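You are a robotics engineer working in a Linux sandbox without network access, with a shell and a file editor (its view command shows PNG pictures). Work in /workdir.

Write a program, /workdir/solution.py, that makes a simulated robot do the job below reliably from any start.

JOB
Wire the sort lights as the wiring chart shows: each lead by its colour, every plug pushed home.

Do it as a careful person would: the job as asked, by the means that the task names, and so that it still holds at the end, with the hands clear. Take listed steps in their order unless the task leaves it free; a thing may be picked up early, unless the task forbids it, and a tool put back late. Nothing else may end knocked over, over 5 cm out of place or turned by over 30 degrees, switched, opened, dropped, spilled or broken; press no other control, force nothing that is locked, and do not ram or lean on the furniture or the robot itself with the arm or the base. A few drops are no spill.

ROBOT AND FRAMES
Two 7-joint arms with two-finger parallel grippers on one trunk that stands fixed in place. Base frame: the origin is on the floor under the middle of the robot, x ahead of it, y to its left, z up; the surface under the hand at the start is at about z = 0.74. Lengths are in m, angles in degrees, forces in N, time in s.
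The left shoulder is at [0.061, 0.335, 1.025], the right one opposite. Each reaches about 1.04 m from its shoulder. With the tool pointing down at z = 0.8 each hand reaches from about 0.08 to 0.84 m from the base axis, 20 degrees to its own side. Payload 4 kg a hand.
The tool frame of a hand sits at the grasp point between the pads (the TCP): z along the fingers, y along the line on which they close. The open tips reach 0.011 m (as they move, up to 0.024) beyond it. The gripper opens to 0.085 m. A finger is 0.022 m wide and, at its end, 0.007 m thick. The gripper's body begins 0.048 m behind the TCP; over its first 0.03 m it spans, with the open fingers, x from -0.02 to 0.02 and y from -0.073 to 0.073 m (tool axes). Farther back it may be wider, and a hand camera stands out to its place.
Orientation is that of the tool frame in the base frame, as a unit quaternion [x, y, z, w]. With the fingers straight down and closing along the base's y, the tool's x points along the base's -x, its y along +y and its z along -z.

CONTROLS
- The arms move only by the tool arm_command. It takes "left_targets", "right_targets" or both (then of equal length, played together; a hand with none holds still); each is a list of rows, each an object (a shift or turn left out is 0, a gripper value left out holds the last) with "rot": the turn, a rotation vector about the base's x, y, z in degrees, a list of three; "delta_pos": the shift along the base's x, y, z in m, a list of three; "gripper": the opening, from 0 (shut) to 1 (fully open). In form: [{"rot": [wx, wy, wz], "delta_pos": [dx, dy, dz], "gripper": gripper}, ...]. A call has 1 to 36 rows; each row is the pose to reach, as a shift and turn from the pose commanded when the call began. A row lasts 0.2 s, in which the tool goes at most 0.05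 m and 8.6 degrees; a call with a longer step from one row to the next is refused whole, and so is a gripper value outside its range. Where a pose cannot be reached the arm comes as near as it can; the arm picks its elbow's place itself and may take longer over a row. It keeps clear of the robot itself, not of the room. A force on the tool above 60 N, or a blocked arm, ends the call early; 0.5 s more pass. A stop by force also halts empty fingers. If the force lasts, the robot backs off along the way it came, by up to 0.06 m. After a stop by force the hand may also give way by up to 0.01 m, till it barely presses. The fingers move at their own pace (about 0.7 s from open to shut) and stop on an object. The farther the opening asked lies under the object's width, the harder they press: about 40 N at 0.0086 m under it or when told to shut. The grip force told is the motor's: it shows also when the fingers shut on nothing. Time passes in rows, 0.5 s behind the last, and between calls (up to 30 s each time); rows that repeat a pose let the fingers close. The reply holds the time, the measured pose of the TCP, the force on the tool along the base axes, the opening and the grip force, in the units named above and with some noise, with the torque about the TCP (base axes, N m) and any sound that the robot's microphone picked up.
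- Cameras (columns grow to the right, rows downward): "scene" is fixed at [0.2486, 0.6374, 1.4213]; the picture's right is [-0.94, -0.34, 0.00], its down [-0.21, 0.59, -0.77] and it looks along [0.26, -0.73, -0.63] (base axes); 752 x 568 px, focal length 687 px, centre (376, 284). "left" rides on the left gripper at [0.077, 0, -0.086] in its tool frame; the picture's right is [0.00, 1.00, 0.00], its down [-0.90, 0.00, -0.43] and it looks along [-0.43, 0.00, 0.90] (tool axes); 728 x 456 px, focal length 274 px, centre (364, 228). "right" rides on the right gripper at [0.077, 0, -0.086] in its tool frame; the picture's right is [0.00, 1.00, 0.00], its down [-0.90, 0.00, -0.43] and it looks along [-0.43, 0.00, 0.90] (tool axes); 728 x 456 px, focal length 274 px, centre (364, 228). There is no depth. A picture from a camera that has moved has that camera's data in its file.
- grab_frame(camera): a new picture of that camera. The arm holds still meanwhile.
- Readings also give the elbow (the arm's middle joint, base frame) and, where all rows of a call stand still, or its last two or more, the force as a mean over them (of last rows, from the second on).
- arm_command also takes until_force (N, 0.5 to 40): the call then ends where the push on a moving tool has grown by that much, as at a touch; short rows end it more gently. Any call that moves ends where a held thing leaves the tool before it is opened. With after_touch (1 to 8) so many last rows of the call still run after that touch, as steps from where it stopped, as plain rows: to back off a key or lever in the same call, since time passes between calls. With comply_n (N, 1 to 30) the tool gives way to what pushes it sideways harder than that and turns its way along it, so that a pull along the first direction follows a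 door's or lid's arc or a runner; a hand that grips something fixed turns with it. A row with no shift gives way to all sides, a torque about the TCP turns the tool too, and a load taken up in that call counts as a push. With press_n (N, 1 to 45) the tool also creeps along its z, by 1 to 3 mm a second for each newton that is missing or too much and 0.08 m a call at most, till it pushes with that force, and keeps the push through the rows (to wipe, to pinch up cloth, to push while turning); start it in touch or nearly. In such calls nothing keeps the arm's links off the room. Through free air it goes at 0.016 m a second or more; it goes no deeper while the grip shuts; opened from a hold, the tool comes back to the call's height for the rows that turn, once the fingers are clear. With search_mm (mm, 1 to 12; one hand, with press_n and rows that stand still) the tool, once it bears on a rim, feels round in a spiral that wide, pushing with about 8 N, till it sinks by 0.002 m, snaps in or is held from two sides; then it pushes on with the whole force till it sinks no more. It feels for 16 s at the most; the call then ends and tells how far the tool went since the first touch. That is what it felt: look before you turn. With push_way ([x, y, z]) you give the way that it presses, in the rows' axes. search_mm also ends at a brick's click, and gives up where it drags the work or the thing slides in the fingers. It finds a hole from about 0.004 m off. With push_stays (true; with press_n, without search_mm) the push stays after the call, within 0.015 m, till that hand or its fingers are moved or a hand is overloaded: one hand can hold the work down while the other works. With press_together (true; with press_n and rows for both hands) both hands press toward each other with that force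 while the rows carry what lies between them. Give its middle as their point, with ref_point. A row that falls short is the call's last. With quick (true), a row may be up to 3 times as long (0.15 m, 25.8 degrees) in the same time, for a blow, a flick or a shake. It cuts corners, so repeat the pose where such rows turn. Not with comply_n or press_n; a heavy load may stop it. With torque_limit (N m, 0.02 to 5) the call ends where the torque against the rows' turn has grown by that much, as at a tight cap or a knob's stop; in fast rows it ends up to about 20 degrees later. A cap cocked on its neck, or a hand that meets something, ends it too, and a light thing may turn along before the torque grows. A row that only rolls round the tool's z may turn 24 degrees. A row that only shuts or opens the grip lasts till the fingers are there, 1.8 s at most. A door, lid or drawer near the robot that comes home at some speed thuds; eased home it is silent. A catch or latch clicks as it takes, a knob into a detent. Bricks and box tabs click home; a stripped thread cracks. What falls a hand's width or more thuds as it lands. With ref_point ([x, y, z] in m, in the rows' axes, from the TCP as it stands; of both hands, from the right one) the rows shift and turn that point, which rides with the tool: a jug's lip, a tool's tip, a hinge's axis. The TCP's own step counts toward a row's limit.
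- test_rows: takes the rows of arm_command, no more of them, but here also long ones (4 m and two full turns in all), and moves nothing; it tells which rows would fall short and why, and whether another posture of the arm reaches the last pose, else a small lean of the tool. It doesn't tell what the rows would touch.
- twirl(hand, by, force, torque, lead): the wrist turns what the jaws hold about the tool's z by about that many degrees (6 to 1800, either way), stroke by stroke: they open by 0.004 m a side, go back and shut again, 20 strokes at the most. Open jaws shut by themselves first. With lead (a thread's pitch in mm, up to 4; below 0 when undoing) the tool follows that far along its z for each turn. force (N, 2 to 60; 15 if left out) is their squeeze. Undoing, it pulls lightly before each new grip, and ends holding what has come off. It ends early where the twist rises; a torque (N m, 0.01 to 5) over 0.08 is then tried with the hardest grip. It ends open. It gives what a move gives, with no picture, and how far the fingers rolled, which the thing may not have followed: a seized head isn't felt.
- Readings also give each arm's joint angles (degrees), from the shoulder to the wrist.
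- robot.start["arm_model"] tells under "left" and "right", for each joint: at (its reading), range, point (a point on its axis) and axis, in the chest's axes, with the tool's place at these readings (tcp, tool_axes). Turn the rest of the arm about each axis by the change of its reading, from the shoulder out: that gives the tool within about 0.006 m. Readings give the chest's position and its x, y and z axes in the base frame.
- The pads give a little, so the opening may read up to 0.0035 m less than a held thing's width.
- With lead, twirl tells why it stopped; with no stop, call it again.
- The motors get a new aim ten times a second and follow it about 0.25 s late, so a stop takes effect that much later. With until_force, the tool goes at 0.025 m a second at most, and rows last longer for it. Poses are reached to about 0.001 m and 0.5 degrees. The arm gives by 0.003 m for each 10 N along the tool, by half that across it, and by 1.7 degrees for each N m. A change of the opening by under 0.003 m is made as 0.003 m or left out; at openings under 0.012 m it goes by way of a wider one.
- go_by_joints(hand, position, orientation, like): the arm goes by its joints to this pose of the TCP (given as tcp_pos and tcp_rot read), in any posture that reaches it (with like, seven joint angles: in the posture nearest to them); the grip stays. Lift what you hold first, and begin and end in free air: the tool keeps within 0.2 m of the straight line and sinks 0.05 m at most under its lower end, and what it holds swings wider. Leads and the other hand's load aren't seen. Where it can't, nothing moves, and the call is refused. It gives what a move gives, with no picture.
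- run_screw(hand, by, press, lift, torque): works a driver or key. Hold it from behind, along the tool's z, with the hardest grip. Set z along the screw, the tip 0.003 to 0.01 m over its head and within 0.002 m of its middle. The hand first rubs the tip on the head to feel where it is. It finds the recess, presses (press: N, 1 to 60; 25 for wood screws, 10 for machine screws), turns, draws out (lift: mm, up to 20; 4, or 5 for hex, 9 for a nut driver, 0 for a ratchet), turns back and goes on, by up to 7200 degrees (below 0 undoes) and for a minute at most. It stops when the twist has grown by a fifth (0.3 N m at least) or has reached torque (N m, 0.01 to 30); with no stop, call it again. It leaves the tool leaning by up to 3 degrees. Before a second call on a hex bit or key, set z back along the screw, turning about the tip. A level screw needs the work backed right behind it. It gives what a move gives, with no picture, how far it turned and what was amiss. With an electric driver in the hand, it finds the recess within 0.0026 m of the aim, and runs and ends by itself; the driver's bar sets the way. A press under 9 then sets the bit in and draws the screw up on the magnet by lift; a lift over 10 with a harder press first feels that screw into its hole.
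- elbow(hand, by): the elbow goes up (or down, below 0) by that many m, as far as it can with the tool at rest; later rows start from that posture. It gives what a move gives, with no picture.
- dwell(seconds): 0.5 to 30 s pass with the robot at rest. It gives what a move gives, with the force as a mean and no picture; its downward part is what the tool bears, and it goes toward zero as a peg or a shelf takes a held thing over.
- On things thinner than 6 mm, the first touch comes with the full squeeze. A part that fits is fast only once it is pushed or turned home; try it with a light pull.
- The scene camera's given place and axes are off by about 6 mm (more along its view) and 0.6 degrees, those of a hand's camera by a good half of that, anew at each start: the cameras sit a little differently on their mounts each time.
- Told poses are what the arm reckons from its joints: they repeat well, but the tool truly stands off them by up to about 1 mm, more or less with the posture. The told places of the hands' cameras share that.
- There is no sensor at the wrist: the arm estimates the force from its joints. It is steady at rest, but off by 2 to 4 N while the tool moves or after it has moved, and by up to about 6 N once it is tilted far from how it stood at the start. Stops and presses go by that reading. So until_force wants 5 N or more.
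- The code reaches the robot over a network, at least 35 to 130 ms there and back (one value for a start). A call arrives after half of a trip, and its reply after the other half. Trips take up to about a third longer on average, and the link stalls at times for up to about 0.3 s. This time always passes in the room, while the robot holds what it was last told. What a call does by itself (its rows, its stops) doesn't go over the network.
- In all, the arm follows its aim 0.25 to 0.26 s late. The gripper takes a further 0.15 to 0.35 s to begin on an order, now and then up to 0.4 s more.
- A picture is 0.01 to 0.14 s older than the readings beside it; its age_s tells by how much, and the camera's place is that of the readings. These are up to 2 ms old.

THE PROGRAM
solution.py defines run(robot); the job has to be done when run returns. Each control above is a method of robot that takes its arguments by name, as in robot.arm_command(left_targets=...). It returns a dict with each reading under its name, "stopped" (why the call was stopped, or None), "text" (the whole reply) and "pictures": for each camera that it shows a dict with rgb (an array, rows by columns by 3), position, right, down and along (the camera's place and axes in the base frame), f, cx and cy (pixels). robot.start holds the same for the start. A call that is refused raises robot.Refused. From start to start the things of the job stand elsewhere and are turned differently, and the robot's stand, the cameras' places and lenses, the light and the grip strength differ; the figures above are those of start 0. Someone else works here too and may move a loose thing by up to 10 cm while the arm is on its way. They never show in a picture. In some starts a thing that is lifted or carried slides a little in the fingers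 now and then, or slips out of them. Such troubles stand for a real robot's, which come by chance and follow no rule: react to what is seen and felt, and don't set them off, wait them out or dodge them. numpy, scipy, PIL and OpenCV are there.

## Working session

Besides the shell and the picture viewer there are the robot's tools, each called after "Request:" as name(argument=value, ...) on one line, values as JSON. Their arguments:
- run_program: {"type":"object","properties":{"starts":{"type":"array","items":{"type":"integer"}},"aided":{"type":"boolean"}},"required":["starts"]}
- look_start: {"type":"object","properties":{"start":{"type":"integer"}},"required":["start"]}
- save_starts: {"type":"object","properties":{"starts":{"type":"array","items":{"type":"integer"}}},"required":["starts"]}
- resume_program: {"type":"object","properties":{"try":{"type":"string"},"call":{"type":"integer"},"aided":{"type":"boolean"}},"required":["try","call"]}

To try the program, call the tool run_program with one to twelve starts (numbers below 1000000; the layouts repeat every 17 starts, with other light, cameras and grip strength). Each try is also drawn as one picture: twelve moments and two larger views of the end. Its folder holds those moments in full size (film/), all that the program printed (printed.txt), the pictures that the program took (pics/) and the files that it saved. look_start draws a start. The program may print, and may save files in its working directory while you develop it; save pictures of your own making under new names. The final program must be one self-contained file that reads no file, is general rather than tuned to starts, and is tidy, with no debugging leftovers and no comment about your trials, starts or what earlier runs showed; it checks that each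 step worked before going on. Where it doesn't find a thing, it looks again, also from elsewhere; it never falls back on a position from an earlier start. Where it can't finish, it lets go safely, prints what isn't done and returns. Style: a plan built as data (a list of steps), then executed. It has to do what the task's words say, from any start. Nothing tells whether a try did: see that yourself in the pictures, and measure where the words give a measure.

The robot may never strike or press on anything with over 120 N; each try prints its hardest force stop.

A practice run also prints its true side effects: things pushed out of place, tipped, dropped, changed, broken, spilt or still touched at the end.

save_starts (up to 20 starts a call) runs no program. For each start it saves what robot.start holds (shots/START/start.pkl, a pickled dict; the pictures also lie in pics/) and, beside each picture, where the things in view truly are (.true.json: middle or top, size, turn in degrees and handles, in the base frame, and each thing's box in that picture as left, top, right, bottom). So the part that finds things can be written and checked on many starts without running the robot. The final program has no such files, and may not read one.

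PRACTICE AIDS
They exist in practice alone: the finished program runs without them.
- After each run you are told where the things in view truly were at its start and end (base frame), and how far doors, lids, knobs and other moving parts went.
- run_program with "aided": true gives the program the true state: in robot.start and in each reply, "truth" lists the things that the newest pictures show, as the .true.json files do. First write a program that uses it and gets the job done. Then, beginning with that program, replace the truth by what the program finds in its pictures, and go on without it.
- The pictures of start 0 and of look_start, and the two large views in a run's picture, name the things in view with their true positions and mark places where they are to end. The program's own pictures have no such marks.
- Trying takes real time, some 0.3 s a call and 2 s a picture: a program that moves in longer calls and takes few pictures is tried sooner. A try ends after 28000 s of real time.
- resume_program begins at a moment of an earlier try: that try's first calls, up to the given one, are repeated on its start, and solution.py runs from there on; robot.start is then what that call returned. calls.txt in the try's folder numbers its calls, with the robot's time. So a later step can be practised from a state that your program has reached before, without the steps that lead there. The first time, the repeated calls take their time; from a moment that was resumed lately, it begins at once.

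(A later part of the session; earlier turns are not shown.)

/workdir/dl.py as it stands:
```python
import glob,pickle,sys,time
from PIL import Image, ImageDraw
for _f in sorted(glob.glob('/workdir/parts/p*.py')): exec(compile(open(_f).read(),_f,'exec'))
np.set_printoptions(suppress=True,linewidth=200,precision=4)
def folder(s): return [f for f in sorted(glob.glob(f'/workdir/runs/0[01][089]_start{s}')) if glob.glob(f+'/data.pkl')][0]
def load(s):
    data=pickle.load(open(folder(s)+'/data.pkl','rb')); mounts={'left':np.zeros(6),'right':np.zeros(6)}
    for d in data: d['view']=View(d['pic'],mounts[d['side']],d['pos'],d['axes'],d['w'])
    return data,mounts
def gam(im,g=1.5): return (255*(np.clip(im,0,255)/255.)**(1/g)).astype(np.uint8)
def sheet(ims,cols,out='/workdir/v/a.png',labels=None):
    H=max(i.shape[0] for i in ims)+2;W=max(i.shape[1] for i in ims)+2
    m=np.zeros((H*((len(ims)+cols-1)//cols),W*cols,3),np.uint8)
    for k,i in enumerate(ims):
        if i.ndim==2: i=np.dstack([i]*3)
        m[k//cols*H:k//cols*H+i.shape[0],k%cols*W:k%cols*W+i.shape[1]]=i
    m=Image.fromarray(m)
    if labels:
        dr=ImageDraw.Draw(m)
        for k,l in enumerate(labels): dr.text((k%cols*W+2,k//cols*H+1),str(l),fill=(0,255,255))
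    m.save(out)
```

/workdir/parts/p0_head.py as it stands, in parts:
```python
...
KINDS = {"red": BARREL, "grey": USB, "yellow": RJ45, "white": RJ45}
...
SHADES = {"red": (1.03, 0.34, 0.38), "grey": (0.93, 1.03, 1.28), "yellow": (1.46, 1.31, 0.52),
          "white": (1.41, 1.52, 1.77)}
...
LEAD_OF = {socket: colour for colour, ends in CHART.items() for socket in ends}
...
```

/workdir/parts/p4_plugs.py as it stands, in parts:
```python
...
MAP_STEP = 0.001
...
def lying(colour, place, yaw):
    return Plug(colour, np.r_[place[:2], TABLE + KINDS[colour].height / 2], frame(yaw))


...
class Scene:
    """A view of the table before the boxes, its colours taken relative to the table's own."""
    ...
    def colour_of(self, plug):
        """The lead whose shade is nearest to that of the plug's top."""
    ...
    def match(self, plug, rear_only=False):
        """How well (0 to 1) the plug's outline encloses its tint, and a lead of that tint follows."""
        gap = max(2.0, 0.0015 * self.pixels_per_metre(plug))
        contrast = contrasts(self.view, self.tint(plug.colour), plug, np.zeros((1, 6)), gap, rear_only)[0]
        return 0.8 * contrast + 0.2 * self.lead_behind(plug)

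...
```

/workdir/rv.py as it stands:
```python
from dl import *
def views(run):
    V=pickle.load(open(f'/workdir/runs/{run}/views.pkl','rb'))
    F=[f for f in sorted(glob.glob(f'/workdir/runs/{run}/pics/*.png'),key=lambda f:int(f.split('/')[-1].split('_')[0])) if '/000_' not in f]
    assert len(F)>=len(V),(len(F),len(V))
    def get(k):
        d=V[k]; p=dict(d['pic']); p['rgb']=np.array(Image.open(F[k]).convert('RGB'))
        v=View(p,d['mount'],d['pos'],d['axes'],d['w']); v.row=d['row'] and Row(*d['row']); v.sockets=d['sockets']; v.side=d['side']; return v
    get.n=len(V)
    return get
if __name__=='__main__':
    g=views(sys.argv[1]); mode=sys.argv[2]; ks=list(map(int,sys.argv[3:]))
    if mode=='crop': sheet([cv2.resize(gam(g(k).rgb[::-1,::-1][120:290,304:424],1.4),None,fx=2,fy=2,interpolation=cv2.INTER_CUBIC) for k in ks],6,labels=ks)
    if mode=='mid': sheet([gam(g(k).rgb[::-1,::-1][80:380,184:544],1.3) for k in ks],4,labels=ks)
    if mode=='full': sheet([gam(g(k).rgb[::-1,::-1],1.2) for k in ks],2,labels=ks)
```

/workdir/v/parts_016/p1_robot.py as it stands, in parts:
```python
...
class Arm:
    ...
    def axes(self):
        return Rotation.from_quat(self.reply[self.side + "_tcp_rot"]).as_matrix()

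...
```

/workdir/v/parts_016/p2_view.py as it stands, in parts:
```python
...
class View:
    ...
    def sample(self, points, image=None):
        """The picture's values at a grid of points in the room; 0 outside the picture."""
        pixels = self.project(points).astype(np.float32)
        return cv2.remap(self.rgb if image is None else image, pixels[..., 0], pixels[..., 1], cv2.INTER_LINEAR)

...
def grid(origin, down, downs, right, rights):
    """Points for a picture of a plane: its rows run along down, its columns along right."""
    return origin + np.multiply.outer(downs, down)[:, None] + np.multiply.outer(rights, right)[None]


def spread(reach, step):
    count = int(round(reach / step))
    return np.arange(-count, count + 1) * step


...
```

```bash
cd /workdir && cat parts/p6_job.py
```

```text
# ---------------------------------------------------------------------------------------------------
# The work
# ---------------------------------------------------------------------------------------------------

# Poses from which a hand sees the sockets: (ahead, left, up, yaw, tilt) in the row's frame.
SOCKET_VIEWS = {
    "right": [(-0.07, 0.30, 0.09, 0, 42), (-0.09, 0.25, 0.10, 20, 35), (-0.035, 0.28, 0.11, 0, 8),
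              (-0.035, 0.125, 0.11, 0, 8), (-0.09, 0.14, 0.10, -30, 35), (-0.07, 0.07, 0.09, 0, 42)],
    "left": [(-0.07, 0.33, 0.09, 0, 42), (-0.09, 0.38, 0.10, -20, 35), (-0.035, 0.34, 0.11, 0, 8),
             (-0.035, 0.51, 0.11, 0, 8), (-0.09, 0.50, 0.10, 30, 35), (-0.07, 0.57, 0.09, 0, 42)],
}
ROW_MIDDLE = 0.31
LOOKOUT_BACK, LOOKOUT_HEIGHT = 0.17, 0.24

# Where a plug's nose is offered to its socket, one after the other: (left, up) from the place that was seen.
PROBES = 0.002 * np.array([(0, 0), (0, 1), (0, -1), (1, 0), (-1, 0), (1, 1), (-1, 1), (1, -1), (-1, -1)])


class Job:
    """What is known of the table, and the actions that the plan is made of."""

    def __init__(self, robot):
        self.arms = {side: Arm(robot, side) for side in ("left", "right")}
        self.arm = self.arms["right"]
        self.row = None
        self.scene, self.scenes = None, {}
        self.loose = {colour: [] for colour in CHART}
        self.attempts = {socket: 0 for socket in SOCKETS}
        self.entered, self.snapped, self.home = set(), set(), set()
        self.held = self.first_look = None
        LOG.job = self  # dev

    # Getting about

    @property
    def elbow_span(self):
        """The elbows stay over the table, since a wall may stand beside it."""
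        if self.row is None:
            return -0.38, 0.6
        return self.row.foot[1] - 0.145, self.row.foot[1] + 0.95

    def nearest_arms(self, left):
        return [self.arms[side] for side in (("left", "right") if left > ROW_MIDDLE else ("right", "left"))]

    def lookout(self, left):
        return self.row.point(-LOOKOUT_BACK, np.clip(left, -0.02, 0.70), LOOKOUT_HEIGHT)

    def rise(self):
        """Brings the working hand up and back into free air."""
        arm = self.arm
        if arm.pos[2] < TABLE + 0.11:
            arm.move(np.r_[arm.aim_pos[:2], TABLE + 0.12], step=0.015)
        if arm.pos[2] < TABLE + LOOKOUT_HEIGHT - 0.02:
            arm.move(self.lookout(self.row.local(arm.pos)[1]))

    def park(self, arm):
        pos = np.array([0.38, self.row.foot[1] + (0.68 if arm.side == "left" else 0.0), 1.10])
        if np.linalg.norm(arm.pos - pos) > 0.01:
            outward = yaw_of(pos - arm.chain.points[1])
            for turn in (40, 60, 25):
                axes = tool_axes(outward + (turn if arm.side == "left" else -turn), 0)
                joints = arm.chain.posture([(pos, axes)], self.elbow_span, arm.joints)
                if joints is not None:
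                    return arm.take_posture(pos, axes, joints)
            raise Setback(f"the {arm.side} arm cannot get out of the way")

    def set_out(self, arm, poses):
        """Takes the arm to the first pose, in a posture that suits the others too; False if there is none."""
        joints = arm.chain.posture(poses, self.elbow_span, arm.joints)
        if joints is None:
            return False
        self.rise()
        if self.row is not None:
            self.park(self.arms["left" if arm.side == "right" else "right"])
        self.arm = arm
        arm.take_posture(*poses[0], joints)
        return True

    # Looking

    def find_boxes(self):
        arm = self.arms["right"]
        for place in ([0.47, -0.20, 1.06], [0.47, -0.27, 1.08], [0.43, -0.12, 1.10], [0.52, -0.16, 1.10]):
            if self.set_out(arm, [(np.array(place), tool_axes(0, 8))]):
                self.row = find_row(arm.look())
                if self.row is not None:
                    return
        raise Setback("the row of boxes is not to be seen")

    def calibrate(self, side):
        """Looks at the sockets from several sides, to learn their places and how the hand's camera sits."""
        arm, row = self.arms[side], self.row

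        def pose(ahead, left, up, yaw, tilt):
            return row.point(ahead, left, up), tool_axes(row.yaw + yaw, tilt)

        poses = [pose(*view) for view in SOCKET_VIEWS[side]]
        if not self.set_out(arm, [(self.lookout(SOCKET_VIEWS[side][0][1]), tool_axes(row.yaw, 25))] + poses):
            raise Setback(f"the {side} hand cannot reach the boxes")
        if arm.opening < FULL_OPENING - 0.005:
            arm.grip(FULL_OPENING)
        arm.mount[:] = 0.0
        places, views, sightings = {socket: row.socket(socket) for socket in SOCKETS}, [], []
        for view in SOCKET_VIEWS[side]:
            arm.move(*pose(*view))
            views.append(arm.look())
            pixels = sight_sockets(views[-1], row, places, 0.02 if len(sightings) < 6 else 0.008, together=True)
            sightings += [(views[-1], socket, pixel) for socket, pixel in pixels.items()]
            if sightings:
                arm.mount[:], row, places = adjust(sightings, self.row)
        sightings = [(view, socket, pixel) for view in views
                     for socket, pixel in sight_sockets(view, row, places, 0.002).items()]
        if len(sightings) < 15:
            raise Setback(f"the {side} camera made out too few sockets")
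        arm.mount[:], arm.row, arm.sockets = adjust(sightings, self.row)
        LOG("calibrated", side, len(sightings), np.sort([np.linalg.norm(v.project(arm.sockets[n]) - p) for v, n, p in sightings])[[12, -1]].round(2), arm.mount.round(4), arm.row.foot, arm.row.yaw)  # dev
        self.row = arm.row

    def look_over(self, left):
        """Looks down on the table from that far along the row, with as little turning of the wrist as will do."""
        for arm in self.nearest_arms(left):
            poses = [(self.lookout(left), tool_axes(self.row.yaw + yaw, 8)) for yaw in (0, -25, 25)]
            postures = [(pose, arm.chain.posture([pose], self.elbow_span, arm.joints)) for pose in poses]
            postures = [(abs(joints[6] - arm.joints[6]) > 150, pose) for pose, joints in postures if joints is not None]
            if postures and self.set_out(arm, [min(postures, key=lambda posture: posture[0])[1]]):
                if arm.opening < FULL_OPENING - 0.005:
                    arm.grip(FULL_OPENING)
                self.scene = Scene(arm.look(), arm.row)
                return
        raise Setback("no hand can get over the table")

    def find_plugs(self, colour):
        """Finds the loose plugs of a lead, left to right, looking first where they were last seen."""
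        empty = [SOCKETS[socket] for socket in CHART[colour] if socket not in self.entered]
        first = np.mean([self.row.local(plug.centre)[1] for plug in self.loose[colour]] or empty)
        found = []
        for left in (first, first + 0.12, first - 0.12, 0.6, 0.3, 0.0):
            self.look_over(left)
            for plug in self.scene.loose_plugs(colour):
                if all(np.linalg.norm(plug.centre - other.centre) > 0.015 for other in found):
                    found.append(plug)
            LOG(LOG.n, "look for", colour, [(p.centre[:2].round(3), round(yaw_of(p.axes[:, 0])), round(float(self.scene.match(p)), 2), round(float(self.scene.room(p)), 3)) for p in found])  # dev
            if len(found) >= len(empty):
                break
        self.loose[colour] = sorted(found[:len(empty)], key=lambda plug: -self.row.local(plug.centre)[1])
        self.scenes[colour] = self.scene
        if not found:
            raise Setback(f"no loose {colour} plug is to be seen")

    def plug_for(self, socket):
        """The loose plug for a socket; of two, the left one goes left, so that the lead gets no twist."""
        colour = LEAD_OF[socket]
        return self.loose[colour][-1 if CHART[colour].index(socket) else 0]

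    # Plugging in

    def approach(self, plug, socket, tail_first):
        """Brings a hand over the plug, in a posture that reaches on to the socket if any does."""
        ways = grasps(plug, self.scene, self.entered, tail_first)
        for reaches_socket, grasp, arm in product((True, False), ways, self.nearest_arms(SOCKETS[socket])):
            poses = [(self.lookout(self.row.local(plug.centre)[1]), grasp.axes), (grasp.pos, grasp.axes)]
            if reaches_socket:
                gripped = plug._replace(axes=frame(yaw_of(-grasp.axes[:, 0])))
                seat = before_socket(arm.row, arm.sockets[socket], plug.colour, 0.0 if grasp.is_firm else 0.05)
                poses.append(tool_for(in_hand(gripped, grasp.pos, grasp.axes), seat))
            if self.set_out(arm, poses):
                pos = hover_over(plug, arm.row, self.entered, grasp.axes)
                arm.move(np.r_[pos[:2], TABLE + 0.16], opening=HOVER_OPENING)
                arm.move(pos)
                return reaches_socket
        raise Setback(f"no hand can get at the {plug.colour} plug")

    def pick_up(self, plug, tail_first):
        """Takes a close look at the plug, grips it, and notes how it sits; tells whether the grasp is firm."""
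        arm, colour = self.arm, plug.colour
        scene = Scene(arm.look(), arm.row)
        near = [seen for seen in scene.loose_plugs(colour) if np.linalg.norm(seen.centre - plug.centre) < 0.015
                and seen.axes[:, 0] @ plug.axes[:, 0] > 0.9]
        if not near:
            raise Setback(f"the {colour} plug no longer lies where it was seen")
        plug = near[0]
        grasp = next(iter(grasps(plug, scene, self.entered, tail_first)), None)
        LOG(LOG.n, "hover", plug.centre, yaw_of(plug.axes[:, 0]), "match", scene.match(plug), "room", scene.room(plug), grasp and (grasp.width, round(grasp.opening, 3), grasp.is_firm, round(np.degrees(np.arccos(min(1, -grasp.axes[2, 2])))), round(yaw_of(-grasp.axes[:, 0]))), np.round(arm.joints))  # dev
        if grasp is None:
            raise Setback(f"there is no room for the hand at the {colour} plug")
        arm.move(np.r_[grasp.pos[:2], arm.aim_pos[2]], grasp.axes, step=0.01, opening=grasp.opening)
        if not arm.lower(grasp.pos, grasp.axes):
            raise Setback(f"the fingers met something on their way down to the {colour} plug")
        if grasp.is_firm:
            arm.place(grasp.pos, grasp.axes)
        arm.grip(0.0)
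        if arm.opening < LEAD_WIDTH / 2:
            raise Setback(f"the fingers missed the {colour} plug")
        scene, across = Scene(arm.look(), arm.row), arm.axes[:, 1]
        gripped = lying(colour, plug.centre + across * (across @ (arm.pos - plug.centre)), yaw_of(-arm.axes[:, 0]))
        squared = gripped  # dev
        is_firm = grasp.is_firm and abs(arm.opening - grasp.width) < 0.0012
        if grasp.width > SLEEVE_WIDTH:
            gripped = scene.fit(gripped, WITHOUT_TURNING, (4, 1.5, 0.5), rear_only=True)
            is_firm = is_firm and scene.match(gripped, rear_only=True) > 0.45
        self.held = in_hand(plug if grasp.width == LEAD_WIDTH else gripped, arm.pos, arm.axes)
        self.first_look = scene.view
        LOG(LOG.n, "gripped", colour, "w", arm.opening, arm.reply[arm.side + "_grip_force"], "F", arm.force, "dz", arm.pos[2] - grasp.pos[2], "fit-plug", ((gripped.centre - squared.centre) @ gripped.axes * 1e3).round(1), "in hand", (self.held.centre * 1e3).round(1), scene.match(gripped, True))  # dev
        return is_firm

    def lift(self, height):
        """Raises the held plug to that height, after drawing it out of a socket or from under another plug."""
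        arm, row = self.arm, self.arm.row
        ahead, left, up = row.local(in_room(self.held, arm.pos, arm.axes).centre)
        if up > 0.02 and ahead > -0.04:
            arm.move(arm.pos - (0.045 + ahead) * row.ahead, arm.axes, step=0.005)
        elif up < 0.02 and ahead > -0.07 and any(abs(left - SOCKETS[socket]) < 0.03 for socket in self.entered):
            arm.move(arm.aim_pos + 0.008 * UP, step=0.008)
            arm.move(arm.aim_pos - (0.075 + ahead) * row.ahead, step=0.008)
        arm.move(np.r_[arm.aim_pos[:2], TABLE + height - (arm.aim_axes @ self.held.centre)[2]], step=0.012)

    def check_hold(self):
        """Sees whether the plug has shifted in the fingers."""
        arm, colour = self.arm, self.held.colour
        shifts = slippage(self.first_look, arm.look(), self.held)
        LOG(LOG.n, "hold", np.round(shifts, 2).tolist(), "w", arm.opening)  # dev
        is_seen = self.first_look.opening > SLEEVE_WIDTH + 0.002
        if abs(arm.opening - self.first_look.opening) > 0.002 or (is_seen and abs(shifts[0][0]) > 6):
            raise Setback(f"the {colour} plug has slipped in the fingers")

    def enter(self, socket):
        """Carries the plug to the socket and brings its nose into the opening; gives the tool's pose for home."""
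        arm, row, colour = self.arm, self.arm.row, self.held.colour
        nose = KINDS[colour].nose
        home_pos, axes = tool_for(self.held, before_socket(row, arm.sockets[socket], colour, 0.0))
        at_mouth = home_pos - nose * row.ahead

        def depth():
            return (arm.pos - at_mouth) @ row.ahead

        standoff = at_mouth - 0.015 * row.ahead
        self.lift(SOCKET_HEIGHT + CARRY[2])
        arm.move(standoff + CARRY, axes, step=0.015)
        arm.move(standoff, step=0.012)
        self.check_hold()
        for left, up in PROBES:
            start = at_mouth - 0.003 * row.ahead + left * row.left + up * UP
            start = start + LOG.offset(socket)  # dev
            arm.place(start, axes)
            arm.heard_snap = False
            arm.play(arm.line_to(arm.aim_pos + 0.010 * row.ahead, arm.aim_axes, 0.0015))
            for _ in range(3):
                LOG("   probe", left, up, ((arm.pos - at_mouth) * 1e3).round(1), arm.force)  # dev
                if depth() > 0.003 or -arm.force @ row.ahead > 12:
                    break
                arm.play([(arm.aim_pos + 0.0015 * row.ahead, arm.aim_axes)] * 2)
            LOG("entered", left, up, ((arm.pos - at_mouth) * 1e3).round(1), "F", arm.force)  # dev
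            if depth() > 0.0018:
                self.entered.add(socket)
                return home_pos, axes
            arm.move(start, axes, step=0.003)
        raise Setback(f"the {colour} plug did not find its way into {socket}")

    def push(self, socket, home_pos, axes):
        """Pushes in small steps, holding the tool on its line and bearing, till the plug snaps home.

        It also ends when the hand has gone past where it should be, since the plug then slides in the fingers.
        """
        arm, way = self.arm, self.arm.row.ahead
        line = arm.pos
        for _ in range(40):
            is_last = arm.heard_snap
            steer = 0.8 * (line - arm.pos) + 0.0001 * (arm.force - np.clip(arm.force, -4, 4))
            arm.play([(arm.aim_pos + steer + (0.002 - steer @ way) * way,
                       turned(arm.aim_axes, turn_between(arm.axes, axes)))])
            LOG("   push", ((arm.pos - home_pos) * 1e3).round(1), turn_between(axes, arm.axes).round(1), arm.force)  # dev
            if LOG.force_shoulder and arm.opening > 0.009 and not arm.heard_snap and -arm.force @ way > 8: break  # dev
            if is_last or arm.reply["stopped"] or -arm.force @ way > 50 or (arm.pos - home_pos) @ way > 0.004:
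                break
        LOG("pushed", arm.heard_snap, ((arm.pos - home_pos) * 1e3).round(1), "F", arm.force)  # dev
        if arm.heard_snap:
            self.snapped.add(socket)

    def release(self):
        arm = self.arm
        arm.relax()
        self.held = None
        arm.grip(arm.opening + 0.012)
        arm.move(arm.pos + HOVER, arm.axes, step=0.012)

    def push_from_behind(self, socket, plug):
        """Pushes a plug that already stands in its socket, with the fingers on its sleeve."""
        arm = self.arm
        pos, axes = sleeve_pose(plug, 0.008)
        arm.move(pos + HOVER / 2, axes, step=0.012, opening=0.022)
        if not arm.lower(pos, axes):
            raise Setback(f"the fingers met something behind the plug in {socket}")
        arm.place(pos, axes)
        arm.grip(0.0)
        LOG("sleeve", arm.opening, arm.force)  # dev
        if not 0.002 < arm.opening < 0.011:
            raise Setback(f"the fingers missed the sleeve of the plug in {socket}")
        arm.heard_snap = False
        self.push(socket, sleeve_pose(before_socket(arm.row, arm.sockets[socket], plug.colour, 0.0), 0.008)[0], axes)
        self.release()

    def go_to_socket(self, socket):
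        for arm in self.nearest_arms(SOCKETS[socket]):
            seat = before_socket(arm.row, arm.sockets[socket], LEAD_OF[socket], 0.0)
            pos, axes = seat.centre - 0.005 * arm.row.ahead + 0.09 * UP, tool_axes(arm.row.yaw, 0)
            poses = [(self.lookout(SOCKETS[socket]), axes), (pos, axes), sleeve_pose(seat, 0.008)]
            if (self.arm is arm and np.linalg.norm(arm.pos - pos) < 0.06) or self.set_out(arm, poses):
                return arm.move(pos, axes, opening=0.06)
        raise Setback(f"no hand can reach {socket}")

    def see_plug_in(self, socket):
        """Looks down at a socket: the plug that stands in it, or None, and how far its body is off the box."""
        self.go_to_socket(socket)
        arm, colour = self.arm, LEAD_OF[socket]
        scene = Scene(arm.look(), arm.row)
        seat, halfway = (before_socket(arm.row, arm.sockets[socket], colour, gap) for gap in (0.0, 0.003))
        plug = scene.fit(halfway, WITHOUT_TURNING, (5, 1.5, 0.5), rear_only=True)
        gap, aside, _ = (seat.centre - plug.centre) @ seat.axes
        LOG(LOG.n, "seat", socket, ((plug.centre - seat.centre) * 1e3).round(1), scene.match(plug, True), scene.match(plug), scene.lead_behind(plug))  # dev
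        if scene.match(plug, rear_only=True) > 0.5 and gap < 0.008 and abs(aside) < 0.003:
            return plug, gap
        self.entered.discard(socket)
        self.snapped.discard(socket)
        return None, None

    def inspect(self, socket):
        """Makes sure that the plug is home, with a push from behind if need be; False if the socket is empty."""
        self.home.discard(socket)
        plug, gap = self.see_plug_in(socket)
        if plug is not None and (socket not in self.snapped or gap > 0.003):
            self.snapped.discard(socket)
            self.push_from_behind(socket, plug)
            plug, gap = self.see_plug_in(socket)
        if plug is None:
            return False
        if gap > (0.003 if socket in self.snapped else 0.0015):
            raise Setback(f"the {plug.colour} plug has not gone home in {socket}")
        self.snapped.add(socket)
        self.home.add(socket)
        return True

    def plug_in(self, socket):
        colour = LEAD_OF[socket]
        if socket in self.entered and self.inspect(socket):
            return
        self.find_plugs(colour)
        plug, tail_first = self.plug_for(socket), self.attempts[socket] % 2 == 1
        self.attempts[socket] += 1
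        reaches_socket = self.approach(plug, socket, tail_first)
        if not (self.pick_up(plug, tail_first) and reaches_socket):
            raise Setback(f"the {colour} plug has to be laid in a better place first")
        self.push(socket, *self.enter(socket))
        if socket not in self.snapped:
            raise Setback(f"the {colour} plug did not snap into {socket}")
        self.loose[colour] = [other for other in self.loose[colour] if other is not plug]
        self.release()
        if not self.inspect(socket):
            raise Setback(f"the {colour} plug has not stayed in {socket}")

    def lay_down(self):
        """Lays the held plug on a bare spot of the table, well before the boxes and heading for them."""
        arm, row, colour = self.arm, self.arm.row, self.held.colour
        centre = in_room(self.held, arm.pos, arm.axes).centre
        _, left, up = row.local(centre)

        def drawback(spot):
            ahead, across, _ = row.local(spot)
            under_leads = sum(ramp(0.05 - abs(across - SOCKETS[socket]), 0.03) for socket in self.entered)
            return (3 * self.scene.clutter(spot, colour) + np.linalg.norm(spot - centre) + 0.1 * under_leads
                    + 0.05 * ramp(0.13 + ahead, 0.04))

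        spot = min((row.point(-back, left + aside, 0.0) for back in np.arange(0.09, 0.18, 0.02)
                    for aside in spread(0.06, 0.015)), key=drawback)
        pos, axes = tool_for(self.held, lying(colour, spot, row.yaw))
        LOG("lay down", spot, self.scene.clutter(spot, colour))  # dev
        self.lift(SOCKET_HEIGHT + (0.02 if up > 0.02 else 0.0))
        arm.move(np.r_[pos[:2], arm.aim_pos[2]], axes, step=0.015)
        arm.lower(pos + 0.001 * UP, axes)

    def let_go(self):
        """Sets down what the working hand holds, and brings the hand clear."""
        arm = self.arm
        arm.relax()
        if self.held is not None and arm.opening > 0.002:
            try:
                self.lay_down()
            except Setback as setback:
                print(f"Letting go where it is: {setback}.")
        self.held = None
        if arm.opening < 0.025:
            arm.grip(arm.opening + 0.012)
        self.rise()

    def clear_hands(self):
        self.rise()
        for arm in self.arms.values():
            self.park(arm)
```

```bash
cd /workdir && cat t13.py devlog.py ev.sh rv2.py t8.py; ls; ls tries | tail -20
```

```text
from rv import *
for run,k in (('017_start52',58),('017_start52',60),('017_start52',84),('017_start52',53),('017_start52',57)):
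    v=views(run)(k); sc=Scene(v,v.row); print(k,sc.table,[(p.centre.round(3),round(float(sc.match(p)),2)) for p in sc.loose_plugs('white')])
    p=lying('white',np.array([0.4513,-0.3438]),-72.6); print('   ',sc.match(p),sc.colour_of(p))
import pickle, numpy as np
np.set_printoptions(suppress=True,linewidth=200,precision=4)
class Log:
    def __init__(s): s.out=None; s.views=[]; s.clock=0; s.elbow=9; s.job=None; s.calls=0; s.force_shoulder=False
    def __call__(s,*a):
        if s.out is None: s.out=open('log.txt','w')
        print('%6.1f'%s.clock,*[round(float(x),4) if isinstance(x,(float,np.floating)) else x for x in a],file=s.out,flush=True)
    def reply(s,arm):
        r=arm.reply; s.clock=r['clock']
        odd=[l for l in r['text'].split('\n') if l and not l.startswith(('left_','right_','left joints','right joints','clock','chest','stops so far','heard: snap'))]
        if odd: s('   TEXT',arm.side,[l[:170] for l in odd])
        if s.job and s.job.row is not None:
            e=r['right_elbow'][1]-s.job.row.foot[1]
            if e<-0.155 and e<s.elbow-0.005: s('   ELBOW',e)
            s.elbow=min(s.elbow,e)
    def picture(s,arm,p):
        s.clock=arm.reply['clock']
        q={k:v for k,v in p.items() if k!='rgb'}
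        s.views.append(dict(side=arm.side,pic=q,pos=arm.pos,axes=arm.axes,w=arm.opening,mount=arm.mount.copy(),clock=s.clock,row=None if arm.row is None else (arm.row.foot,arm.row.yaw),sockets=dict(arm.sockets)))
        pickle.dump(s.views,open('views.pkl','wb'))
    def offset(s,socket):
        return np.array(s.offsets.get(socket,(0,0,0)))*1e-3
    offsets={}
    @property
    def n(s): return '#%d'%(len(s.views)-1)
LOG=Log()
#!/bin/bash
# ev.sh RUN from to : compact events
./lg.sh $1 220 | grep -v -E '   push| push | probe| rel ' | awk -v a=${2:-0} -v b=${3:-99999} '$1>=a && $1<=b' | sed -E 's/\(\(\[/[/g; s/\]\),/]/g; s/np\.(True|False)_/\1/g; s/CONTROLLER //; s/^ //' | cut -c1-${4:-150}
from rv import *
# rv2.py RUN:k RUN:k ... -> wide crops of the table
ims=[];lab=[]
for a in sys.argv[1:]:
    run,ks=a.split(':'); g=views(glob.glob('/workdir/runs/'+run+'*')[0].split('/')[-1] if not glob.glob('/workdir/runs/'+run) else run)
    for k in ks.split(','):
        ims.append(gam(g(int(k)).rgb[::-1,::-1][60:380,134:594],1.3)); lab.append(run+':'+k)
sheet(ims,3,labels=lab)
from dl import *
import collections
st=collections.defaultdict(list)
for s in map(int,sys.argv[2:]):
    data,mounts=load(s); cal=pickle.load(open(f'v/cal{s}.pkl','rb'))
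    for k in mounts: mounts[k][:]=cal[k][0]
    T={(t['name'],tuple(t['centre'])):t for d in data for t in d['truth'] if 'plug' in t['name']}.values()
    for i,d in enumerate(data):
        if d['tag']!=sys.argv[1]: continue
        v=d['view']; row=Row(*cal[d['side']][1:3]); sc=Scene(v,row); t0=time.time()
        for c in CHART:
            if d['tag']=='hover' and c!=min(T,key=lambda t:np.linalg.norm(np.array(t['centre'])[:2]-d['pos'][:2]))['name'].split()[0]: continue
            P=sc.loose_plugs(c); TT=[t for t in T if t['name'].startswith(c)]
            for p in P:
                t=min(TT,key=lambda t:np.linalg.norm(t['centre']-p.centre)); y=t['yaw']+90
                e=np.r_[((p.centre-t['centre'])@frame(y))[:2]*1e3,wrap(yaw_of(p.axes[:,0])-y)]
                if d['tag']=='hover' and np.linalg.norm(p.centre-d['pos'])>0.09 and np.abs(e).max()<12: continue
                e[0]+=(KINDS[c].nose-SLEEVE)*500
                e2=[]
                if np.abs(e[:2]).max()>6 or abs(e[2])>12: print('BAD',s,i,c,e.round(1),'%.2f'%sc.match(p),p.centre,v.project(p.centre).round())
                else: st[c].append(np.r_[e,e2,sc.match(p)])
            for t in TT:
                C=np.array(t['centre']); pts=grid(C,heading(0),spread(.02,.01),heading(90),spread(.02,.01))
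                if v.sample(pts,v.clear).min()>.99 and np.linalg.norm(C-v.told_pos)<(0.52 if d['tag']=='over' else 0.2) and not any(np.linalg.norm(p.centre-C)<0.008 for p in P): print('MISS',s,i,c,C,v.project(C).round())
print('time',time.time()-t0)
for c,a in st.items():
    a=np.array(a); print(c,len(a),'mean',a.mean(0).round(2),'\n   std',a.std(0).round(2),'max',np.abs(a).max(0).round(1),'min score %.2f'%a[:,-1].min())
__pycache__
build.sh
collect.py
dev.py
devlog.py
dl.py
ev.sh
ex.py
kin.py
lg.sh
mont.py
parts
pics
runs
rv.py
rv2.py
shots
sm.sh
solution.py
st.py
start0
t1.py
t10.py
t11.py
t12.py
t13.py
t2.py
t3.py
t4.py
t5.py
t6.py
t7.py
t8.py
t9.py
vls: cannot access 'tries': No such file or directory
```

```bash
cd /workdir && cat rv.py; cat > t14.py <<'EOF'
from rv import *
import re
# collect shades of plug tops in hover views & overviews over all runs (true colour known from the log)
rows=[]
for d in sorted(glob.glob('/workdir/runs/01[4-7]*')):
    run=d.split('/')[-1]
    try: log=open(glob.glob(d+'/**/log.txt',recursive=True)[0]).read().split('\n')
    except Exception as e: print(run,e); continue
    g=views(run); col=None
    for i,l in enumerate(log):
        m=re.search(r'STEP plug_in (.*)',l)
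        if m: col=LEAD_OF[m.group(1).strip()]
        m=re.search(r'#(\d+) hover \[(.*?)\] (\S+)',l)
        if m and col in('white','grey'):
            k=int(m.group(1)); c=np.array(m.group(2).split(),float); rows.append((run,k,col,c,float(m.group(3))))
rows+=[('017_start52',58,'white',np.array([0.4513,-0.3438,0]),-72.6),('017_start52',60,'white',np.array([0.4513,-0.3438,0]),-72.6)]
for run,k,col,c,yaw in rows:
    v=views(run)(k); sc=Scene(v,v.row); plug=lying(col,c,yaw)
    ahead,left,up=plug.axes.T
    top = grid(plug.centre + up * KINDS[plug.colour].height / 2, ahead, spread(0.009, MAP_STEP), left, spread(0.003, MAP_STEP))
    around = grid(plug.centre, ahead, spread(0.03, 0.002), left, spread(0.04, 0.002))
    bare = (np.linalg.norm(v.sample(around, sc.hues), axis=-1) < 0.08) & (v.sample(around, v.clear) > 0.99)
    table = np.median(v.sample(around)[bare], axis=0)
    t=np.median(v.sample(top), axis=(0, 1))
    print(run,k,col,int(yaw),(t/table).round(2),(t/sc.table).round(2),t.round(),sc.colour_of(plug))
EOF
python t14.py | sort -k3,3 | cut -c1-130
```

```text
from dl import *
def views(run):
    V=pickle.load(open(f'/workdir/runs/{run}/views.pkl','rb'))
    F=[f for f in sorted(glob.glob(f'/workdir/runs/{run}/pics/*.png'),key=lambda f:int(f.split('/')[-1].split('_')[0])) if '/000_' not in f]
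    assert len(F)>=len(V),(len(F),len(V))
    def get(k):
        d=V[k]; p=dict(d['pic']); p['rgb']=np.array(Image.open(F[k]).convert('RGB'))
        v=View(p,d['mount'],d['pos'],d['axes'],d['w']); v.row=d['row'] and Row(*d['row']); v.sockets=d['sockets']; v.side=d['side']; return v
    get.n=len(V)
    return get
if __name__=='__main__':
    g=views(sys.argv[1]); mode=sys.argv[2]; ks=list(map(int,sys.argv[3:]))
    if mode=='crop': sheet([cv2.resize(gam(g(k).rgb[::-1,::-1][120:290,304:424],1.4),None,fx=2,fy=2,interpolation=cv2.INTER_CUBIC) for k in ks],6,labels=ks)
    if mode=='mid': sheet([gam(g(k).rgb[::-1,::-1][80:380,184:544],1.3) for k in ks],4,labels=ks)
    if mode=='full': sheet([gam(g(k).rgb[::-1,::-1],1.2) for k in ks],2,labels=ks)
014_start17 28 grey -3 [0.89 1.   1.26] [0.93 1.06 1.34] [103. 105. 111.] grey
014_start17 33 grey -40 [0.8  0.91 1.16] [0.91 1.05 1.37] [82. 84. 89.] grey
014_start19 39 grey 0 [0.83 0.94 1.18] [0.84 0.95 1.21] [100. 102. 109.] grey
014_start19 44 grey 0 [0.84 0.95 1.2 ] [0.89 1.01 1.27] [ 97.  99. 104.] grey
014_start22 18 grey -9 [0.84 0.95 1.2 ] [0.88 1.   1.26] [ 86. 117. 144.] grey
014_start22 23 grey 3 [0.85 0.96 1.21] [0.77 0.88 1.11] [ 77. 106. 132.] grey
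014_start22 26 grey 0 [0.82 0.93 1.17] [0.85 0.96 1.21] [ 84. 115. 142.] grey
014_start22 31 grey -46 [0.75 0.87 1.11] [0.83 0.95 1.22] [ 75. 104. 128.] grey
014_start23 18 grey -16 [0.91 1.02 1.29] [0.92 1.04 1.33] [ 91.  96. 103.] grey
014_start23 23 grey -31 [0.83 0.94 1.21] [0.91 1.04 1.35] [ 95. 101. 108.] grey
015_start36 61 grey 0 [0.82 0.93 1.18] [0.85 0.96 1.23] [ 90.  93. 101.] grey
015_start36 66 grey -3 [0.86 0.96 1.21] [0.9  1.02 1.29] [ 99. 102. 109.] grey
015_start36 71 grey 8 [0.83 0.94 1.2 ] [0.88 1.   1.26] [ 97. 100. 108.] grey
015_start36 76 grey -39 [0.81 0.91 1.14] [0.87 0.99 1.24] [102. 108. 115.] grey
016_start35 33 grey -9 [0.84 0.95 1.21] [0.89 1.01 1.29] [88. 93. 98.] grey
016_start37 18 grey 1 [0.85 0.96 1.22] [0.89 1.01 1.29] [ 99. 102. 111.] grey
016_start37 23 grey 0 [0.83 0.94 1.19] [0.89 1.01 1.29] [100. 104. 113.] grey
016_start38 18 grey 37 [0.82 0.93 1.19] [0.74 0.84 1.05] [84. 90. 98.] grey
016_start38 23 grey 30 [0.78 0.89 1.13] [0.79 0.9  1.13] [ 88.  95. 103.] grey
016_start41 18 grey 24 [0.87 0.99 1.25] [0.84 0.95 1.19] [88. 92. 99.] grey
016_start41 23 grey 6 [0.82 0.93 1.17] [0.86 0.98 1.25] [ 94.  98. 106.] grey
016_start43 38 grey -1 [0.81 0.92 1.16] [0.83 0.95 1.2 ] [ 99. 106. 112.] grey
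016_start43 43 grey -16 [0.83 0.94 1.2 ] [0.89 1.02 1.31] [85. 90. 95.] grey
016_start45 28 grey 8 [0.89 1.01 1.27] [0.87 0.99 1.24] [ 98. 104. 110.] grey
016_start45 33 grey 0 [0.87 0.98 1.24] [0.86 0.98 1.24] [100. 107. 114.] grey
017_start52 28 grey -14 [0.93 1.05 1.31] [0.78 0.88 1.12] [84. 87. 91.] grey
017_start52 33 grey 7 [0.87 0.98 1.23] [0.79 0.9  1.13] [87. 90. 95.] grey
017_start52 38 grey -23 [0.86 0.97 1.24] [0.93 1.05 1.37] [104. 108. 113.] grey
017_start54 18 grey 2 [0.86 0.97 1.23] [0.9  1.02 1.3 ] [102. 103. 107.] grey
017_start54 45 grey 0 [0.83 0.95 1.2 ] [0.89 1.01 1.28] [93. 95. 99.] grey
017_start55 18 grey 37 [0.82 0.94 1.21] [0.73 0.83 1.04] [79. 79. 83.] grey
017_start55 55 grey 30 [0.77 0.88 1.13] [0.73 0.83 1.06] [79. 79. 84.] grey
017_start62 38 grey 8 [0.86 0.97 1.23] [0.88 1.   1.27] [88. 92. 99.] grey
017_start62 43 grey -47 [0.85 0.91 0.99] [0.84 0.91 1.  ] [80. 79. 72.] grey
017_start62 46 grey -52 [0.96 1.08 1.38] [0.82 0.94 1.21] [65. 69. 75.] grey
017_start62 49 grey -36 [0.8  0.91 1.17] [0.9  1.02 1.33] [79. 83. 90.] grey
017_start63 18 grey -36 [0.83 0.94 1.21] [0.85 0.96 1.23] [81. 87. 94.] grey
017_start63 21 grey -8 [0.92 1.05 1.33] [0.92 1.04 1.32] [84. 91. 97.] grey
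017_start63 26 grey -11 [0.84 0.95 1.21] [0.89 1.02 1.31] [ 88.  94. 102.] grey
017_start66 23 grey -16 [1.01 1.15 1.43] [0.94 1.07 1.36] [ 95.  99. 109.] grey
017_start66 28 grey -19 [0.86 0.97 1.23] [0.94 1.07 1.39] [102. 106. 115.] grey
014_start17 18 white 4 [1.38 1.49 1.75] [1.4  1.51 1.78] [145. 144. 144.] white
014_start17 23 white 29 [1.39 1.51 1.76] [1.32 1.43 1.67] [152. 150. 150.] white
014_start19 19 white 5 [1.38 1.5  1.76] [1.39 1.52 1.81] [181. 171. 167.] white
014_start19 24 white 14 [1.38 1.49 1.75] [1.38 1.5  1.78] [187. 177. 171.] white
014_start22 46 white 14 [1.39 1.51 1.77] [1.26 1.37 1.61] [121. 122. 123.] white
014_start22 51 white 11 [1.39 1.5  1.76] [1.33 1.45 1.71] [146. 148. 149.] white
014_start23 38 white 6 [1.47 1.6  1.92] [1.26 1.37 1.63] [87. 86. 85.] white
014_start23 43 white -21 [1.38 1.5  1.8 ] [1.35 1.48 1.79] [81. 80. 78.] white
015_start36 18 white 6 [1.41 1.53 1.79] [1.43 1.55 1.84] [145. 147. 148.] white
015_start36 23 white -10 [1.41 1.52 1.79] [1.23 1.32 1.55] [130. 130. 130.] white
015_start36 26 white 0 [1.43 1.54 1.8 ] [1.32 1.42 1.68] [140. 141. 142.] white
015_start36 31 white 16 [1.4  1.52 1.78] [1.41 1.53 1.82] [145. 147. 147.] white
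015_start36 36 white 3 [1.41 1.53 1.79] [1.45 1.58 1.89] [154. 156. 156.] white
016_start35 48 white -9 [1.35 1.47 1.72] [1.3  1.41 1.67] [143. 141. 140.] white
016_start35 53 white -72 [1.17 1.27 1.52] [1.03 1.13 1.34] [106. 106. 106.] white
016_start37 38 white -15 [1.4  1.51 1.78] [1.37 1.49 1.76] [148. 148. 146.] white
016_start37 43 white -62 [1.17 1.28 1.51] [1.11 1.21 1.42] [121. 121. 119.] white
016_start38 39 white -27 [1.32 1.44 1.69] [1.38 1.5  1.77] [129. 132. 130.] white
016_start38 44 white -47 [1.22 1.33 1.57] [1.18 1.29 1.52] [120. 123. 122.] white
016_start41 38 white -17 [1.37 1.48 1.75] [1.38 1.49 1.75] [161. 162. 157.] white
016_start41 43 white -48 [1.22 1.33 1.57] [1.16 1.26 1.48] [133. 136. 131.] white
016_start43 18 white 33 [1.43 1.55 1.82] [1.21 1.3  1.54] [113. 114. 114.] white
016_start43 23 white 6 [1.39 1.51 1.79] [1.34 1.46 1.73] [114. 115. 113.] white
016_start45 18 white 31 [1.39 1.51 1.78] [1.29 1.4  1.65] [125. 118. 121.] white
016_start45 23 white 31 [1.38 1.5  1.75] [1.32 1.43 1.69] [155. 146. 150.] white
017_start52 53 white -9 [1.35 1.46 1.72] [1.29 1.4  1.65] [130. 131. 127.] white
017_start52 58 white -72 [1.1  1.2  1.43] [0.99 1.09 1.29] [105. 107. 104.] grey
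017_start52 60 white -72 [1.13 1.23 1.45] [1.04 1.14 1.33] [105. 107. 104.] grey
017_start52 84 white -72 [1.15 1.25 1.47] [1.06 1.15 1.35] [112. 113. 110.] white
017_start52 96 white -14 [1.34 1.46 1.74] [1.21 1.31 1.57] [97. 98. 97.] white
017_start54 33 white -15 [1.39 1.51 1.79] [1.35 1.47 1.76] [137. 140. 142.] white
017_start54 40 white -62 [1.15 1.25 1.47] [0.99 1.08 1.26] [101. 104. 104.] white
017_start55 33 white -28 [1.26 1.38 1.63] [1.3  1.41 1.68] [135. 130. 126.] white
017_start55 40 white -48 [1.2  1.32 1.56] [1.05 1.15 1.36] [106. 103. 101.] white
017_start62 54 white 31 [1.37 1.48 1.73] [1.3  1.4  1.64] [140. 141. 140.] white
017_start62 59 white -23 [1.35 1.47 1.74] [1.33 1.44 1.68] [125. 126. 125.] white
017_start63 51 white 2 [1.39 1.5  1.76] [1.37 1.49 1.76] [124. 124. 124.] white
017_start63 56 white -18 [1.35 1.47 1.74] [1.34 1.45 1.72] [123. 124. 125.] white
017_start66 18 white 21 [1.44 1.56 1.83] [1.3  1.41 1.71] [139. 135. 129.] white
017_start66 53 white 18 [1.36 1.47 1.72] [1.33 1.45 1.72] [152. 147. 139.] white
```

```bash
cd /workdir && cat > t14.py <<'EOF'
from rv import *
import re
rows=[]
for d in sorted(glob.glob('/workdir/runs/01[4-7]*')):
    run=d.split('/')[-1]
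    log=open(glob.glob(d+'/**/log.txt',recursive=True)[0]).read().split('\n')
    for i,l in enumerate(log):
        m=re.search(r'#(\d+) look for (white|grey) (.*)',l)
        if m:
            for q in re.finditer(r'array\(\[(.*?)\]\), (-?\d+)',m.group(3)):
                rows.append((run,int(m.group(1)),m.group(2),np.array(q.group(1).split(','),float),float(q.group(2))))
out={'white':[],'grey':[]}
G={}
for run,k,col,c,yaw in rows:
    if run not in G: G={run:views(run)}
    v=G[run](k); sc=Scene(v,v.row); plug=lying(col,c,yaw)
    if sc.match(plug)<0.5: continue
    ahead,left,up=plug.axes.T
    top = grid(plug.centre + up * KINDS[plug.colour].height / 2, ahead, spread(0.009, MAP_STEP), left, spread(0.003, MAP_STEP))
    around = grid(plug.centre, ahead, spread(0.03, 0.002), left, spread(0.04, 0.002))
    bare = (np.linalg.norm(v.sample(around, sc.hues), axis=-1) < 0.08) & (v.sample(around, v.clear) > 0.99)
    table = np.median(v.sample(around)[bare], axis=0)
    t=np.median(v.sample(top), axis=(0, 1))
    out[col].append((round(float(np.exp(np.log(t/table).mean())),2),run[4:],k,int(yaw)))
for c,a in out.items():
    a.sort(); print(c,len(a),a[:6],'...',a[-6:])
print({c:np.exp(np.log(SHADES[c]).mean()) for c in SHADES})
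EOF
python t14.py
```

```text
white 103 [(1.44, 'start52', 61, -73), (1.44, 'start52', 63, -72), (1.44, 'start52', 77, -72), (1.44, 'start52', 79, -72), (1.44, 'start52', 81, -73), (1.45, 'start35', 52, -72)] ... [(1.61, 'start17', 17, 5), (1.63, 'start23', 42, -23), (1.63, 'start37', 16, -15), (1.64, 'start54', 16, -15), (1.65, 'start23', 16, 7), (1.66, 'start23', 37, 7)]
grey 119 [(0.92, 'start43', 14, -2), (0.92, 'start62', 42, -43), (0.93, 'start43', 37, -1), (0.94, 'start22', 25, 1), (0.95, 'start19', 15, 2), (0.95, 'start36', 14, 2)] ... [(1.09, 'start35', 67, -11), (1.09, 'start35', 69, -11), (1.1, 'start35', 68, -11), (1.1, 'start35', 82, -10), (1.14, 'start66', 14, -15), (1.18, 'start66', 22, -15)]
{'red': np.float64(0.5105440816620661), 'grey': np.float64(1.0703111448470597), 'yellow': np.float64(0.9981806921260908), 'white': np.float64(1.5595955559027814)}
```

```bash
cd /workdir && grep -H ELBOW runs/01[4-7]*/log.txt | cut -c1-80 | head -30; cat lg.sh; ./ev.sh 017_start54 0 9999 170 | grep -B12 -A6 ELBOW | head -60
```

```text
runs/016_start35/log.txt: 498.4    ELBOW -0.1883
runs/016_start37/log.txt: 392.0    ELBOW -0.1597
runs/016_start37/log.txt: 414.3    ELBOW -0.1697
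runs/016_start38/log.txt: 387.8    ELBOW -0.1783
runs/016_start41/log.txt: 387.6    ELBOW -0.1772
runs/017_start52/log.txt: 818.7    ELBOW -0.1736
runs/017_start54/log.txt: 393.9    ELBOW -0.1563
runs/017_start55/log.txt: 353.7    ELBOW -0.1639
runs/017_start63/log.txt: 560.8    ELBOW -0.1614
#!/bin/bash
sed -E 's/np\.float64//g; s/array//g; s/ +/ /g; s/\[ /[/g' runs/$1/log.txt | cut -c1-${2:-170}
300.4 STEP plug_in LAMP B IN
307.0 #37 look for white [[0.523, -0.24 ] -62, 0.79, 0.03)]
331.5 SETBACK the white plug no longer lies where it was seen
336.0 STEP plug_in LAMP B IN
343.4 #39 look for white [[0.523, -0.24 ] -61, 0.78, 0.03)]
357.7 #40 hover [0.5237 -0.2408 0.747 ] -62.4 match 0.9189 room 0.03 (0.007, 0.018, True, 0, -62) [-2. 40. -21. 99. 19. 45. 91.]
365.7 #41 gripped white w 0.0076 39.6 F [0.8 1.1 -2.1] dz -0.0001 fit-plug [0. 0. 0.] in hand [-27.7 0. 17.9] 0.2101
372.9 #42 hold [[0.0, 0.61, 0.61], [0.0, 0.93, 0.93]] w 0.0076
377.8 entered 0.0 0.0 [4.7 0.3 -0.1] F [-3.6 0. -0.9]
385.4 pushed True [2.1 0.4 0. ] F [-16.7 -0.2 0.3]
391.6 #43 seat LAMP B IN [1. 0. 0.] 0.6956 0.5109 0.9999
391.6 STEP plug_in READER DATA
393.9 ELBOW -0.1563
401.4 #44 look for grey [[0.63 , 0.171] 0, 0.83, 0.03)]
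414.6 #45 hover [0.6295 0.1724 0.7455] 0.6 match 0.8934 room 0.03 (0.017, (0.031), True, 15, 1) [-4. 49. -39. 91. 52. 44. 122.]
423.9 #46 gripped grey w 0.0168 41.0 F [0. -1.3 2.4] dz 0.0008 fit-plug [1.2 0.2 0. ] in hand [-3.8 0.2 24.2] 0.8198
430.3 #47 hold [[0.0, 0.39, 0.39], [-4.0, 0.64, 0.62]] w 0.0168
433.6 entered 0.0 0.0 [4.6 0.3 -0.1] F [-7.3 -0.2 3.2]
440.4 pushed True [3.1 0.3 -0.2] F [-24. -1.4 6.4]
```

```bash
cd /workdir && for r in 016_start35:498.4 016_start38:387.8 016_start41:387.6 017_start52:818.7 017_start63:560.8; do t=${r#*:}; echo $r; ./ev.sh ${r%:*} $(python -c "print($t-22)") $(python -c "print($t+14)") 150; done
```

```text
016_start35:498.4
486.3 #53 hover [0.4519 -0.3424 0.747 ] -72.9 match 0.9048 room 0.03 ((0.031), True, 15, -73) [-18. 38. -41. 118. 58. 48. 45.]
493.1 #54 gripped white w 0.0168 33.7 F [1.1 0.1 1.1] dz 0.0003 fit-plug [0.2 0.2 0. ] in hand [-3.4 0.2 22. ] 0.7143
498.4 ELBOW -0.1883
500.7 #55 hold [[0.0, 0.32, 0.32], [0.0, 0.67, 0.67]] w 0.0172
504.0 entered 0.0 0.0 [4.7 0.6 0.7] F [-5.8 0.5 1.3]
510.0 pushed True [0.8 0.5 0.4] F [-15.2 1.4 3. ]
016_start38:387.8
368.4 #43 look for white [[0.502, -0.356] -48, 0.78, 0.03)]
377.0 #44 hover [0.5025 -0.3562 0.747 ] -47.1 match 0.8712 room 0.03 ((0.031), True, 15, -47) [-23. 39. -42. 116. 62. 44. 71.]
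383.8 #45 gripped white w 0.0166 36.3 F [0.9 -1.3 1.3] dz -0.0002 fit-plug [0.7 -0.5 0. ] in hand [-3.7 -0.5 21.6] 0.7064
387.8 ELBOW -0.1783
390.1 #46 hold [[1.0, 0.33, 0.29], [0.0, 0.77, 0.77]] w 0.0166
393.1 entered 0.0 0.0 [4.9 -0. 0.1] F [-3.3 -2.8 2.5]
399.4 pushed True [1.2 -0.3 -0.2] F [-14.7 -3.2 6.3]
016_start41:387.6
376.9 #43 hover [0.5095 -0.3624 0.747 ] -48.9 match 0.959 room 0.03 ((0.031), True, 15, -49) [-24. 40. -42. 114. 62. 44. 72.]
383.4 #44 gripped white w 0.0168 39.8 F [0.3 0. 1.8] dz 0.0002 fit-plug [0.8 -0.8 0. ] in hand [-3.9 -0.8 22. ] 0.8334
387.6 ELBOW -0.1772
390.0 #45 hold [[0.0, 0.37, 0.37], [0.0, 0.88, 0.88]] w 0.0168
393.1 entered 0.0 0.0 [5.3 -0.3 0.2] F [-6.3 -0.4 1.8]
399.3 pushed True [1.3 -0.4 -0.1] F [-17.8 -0.3 3.6]
017_start52:818.7
803.7 #84 hover [0.4513 -0.3438 0.747 ] -72.6 match 0.8819 room 0.03 (0.007, 0.018, True, 0, -73) [-30. 38. -41. 114. 37. 42. 74.]
813.6 #85 gripped white w 0.0077 37.4 F [0.2 0.4 0.9] dz -0.0005 fit-plug [0. 0. 0.] in hand [-27.5 0. 17.5] 0.3273
818.7 ELBOW -0.1736
820.9 #86 hold [[5.0, 0.51, 0.49], [3.0, 0.76, 0.65]] w 0.0073
826.1 entered 0.0 0.0 [-1.1 0.1 -1.7] F [-16. 0.4 1.4]
832.4 entered 0.0 0.002 [-1.1 -0.2 -0.5] F [-15.4 -0.3 -0.6]
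017_start63:560.8
549.3 #56 hover [0.5572 -0.333 0.747 ] -18.0 match 0.9081 room 0.03 (0.017, (0.031), True, 15, -18) [-24. 42. -42. 110. 61. 37. 105.]
557.1 #57 gripped white w 0.0169 31.4 F [0.3 0.3 0.1] dz 0.0002 fit-plug [0.8 -0.5 0. ] in hand [-3.8 -0.5 22.1] 0.8247
560.8 ELBOW -0.1614
563.1 #58 hold [[1.0, 0.49, 0.48], [0.0, 0.92, 0.92]] w 0.0169
568.7 entered 0.0 0.0 [5.9 0.2 0. ] F [-5. 0.9 1.6]
574.3 pushed True [2.2 0.4 -0.1] F [-14.3 1.6 3.8]
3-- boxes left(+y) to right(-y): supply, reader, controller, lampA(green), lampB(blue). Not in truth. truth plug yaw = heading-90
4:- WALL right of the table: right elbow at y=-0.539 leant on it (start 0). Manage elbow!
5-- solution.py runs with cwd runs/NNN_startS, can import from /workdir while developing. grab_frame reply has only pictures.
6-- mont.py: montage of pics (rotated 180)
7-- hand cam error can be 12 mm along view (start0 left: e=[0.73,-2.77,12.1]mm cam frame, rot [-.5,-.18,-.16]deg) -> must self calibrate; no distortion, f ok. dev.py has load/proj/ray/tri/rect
--
```

```bash
cd /workdir && ls runs/016_start35; awk '$0 ~ /4[789][0-9]\.|50[0-9]\./' runs/016_start35/calls.txt | cut -c1-160 | head -40
```

```text
calls.txt
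film
film.png
log.txt
pics
printed.txt
solution.py
views.pkl
307 470.9 s dwell
308 471.0 s grab_frame
309 481.8 s go_by_joints
310 483.8 s arm_command
311 485.1 s arm_command
312 486.3 s dwell
313 486.4 s grab_frame
314 488.1 s arm_command
315 489.9 s arm_command
316 490.8 s arm_command
317 492.0 s arm_command
318 493.1 s dwell
319 493.2 s grab_frame
320 495.1 s arm_command
321 498.4 s arm_command
322 499.6 s arm_command
323 500.7 s dwell
324 500.9 s grab_frame
325 502.0 s arm_command
326 504.0 s arm_command
327 504.8 s arm_command
328 505.7 s arm_command
329 506.6 s arm_command
330 507.5 s arm_command
331 508.3 s arm_command
332 509.1 s arm_command
```

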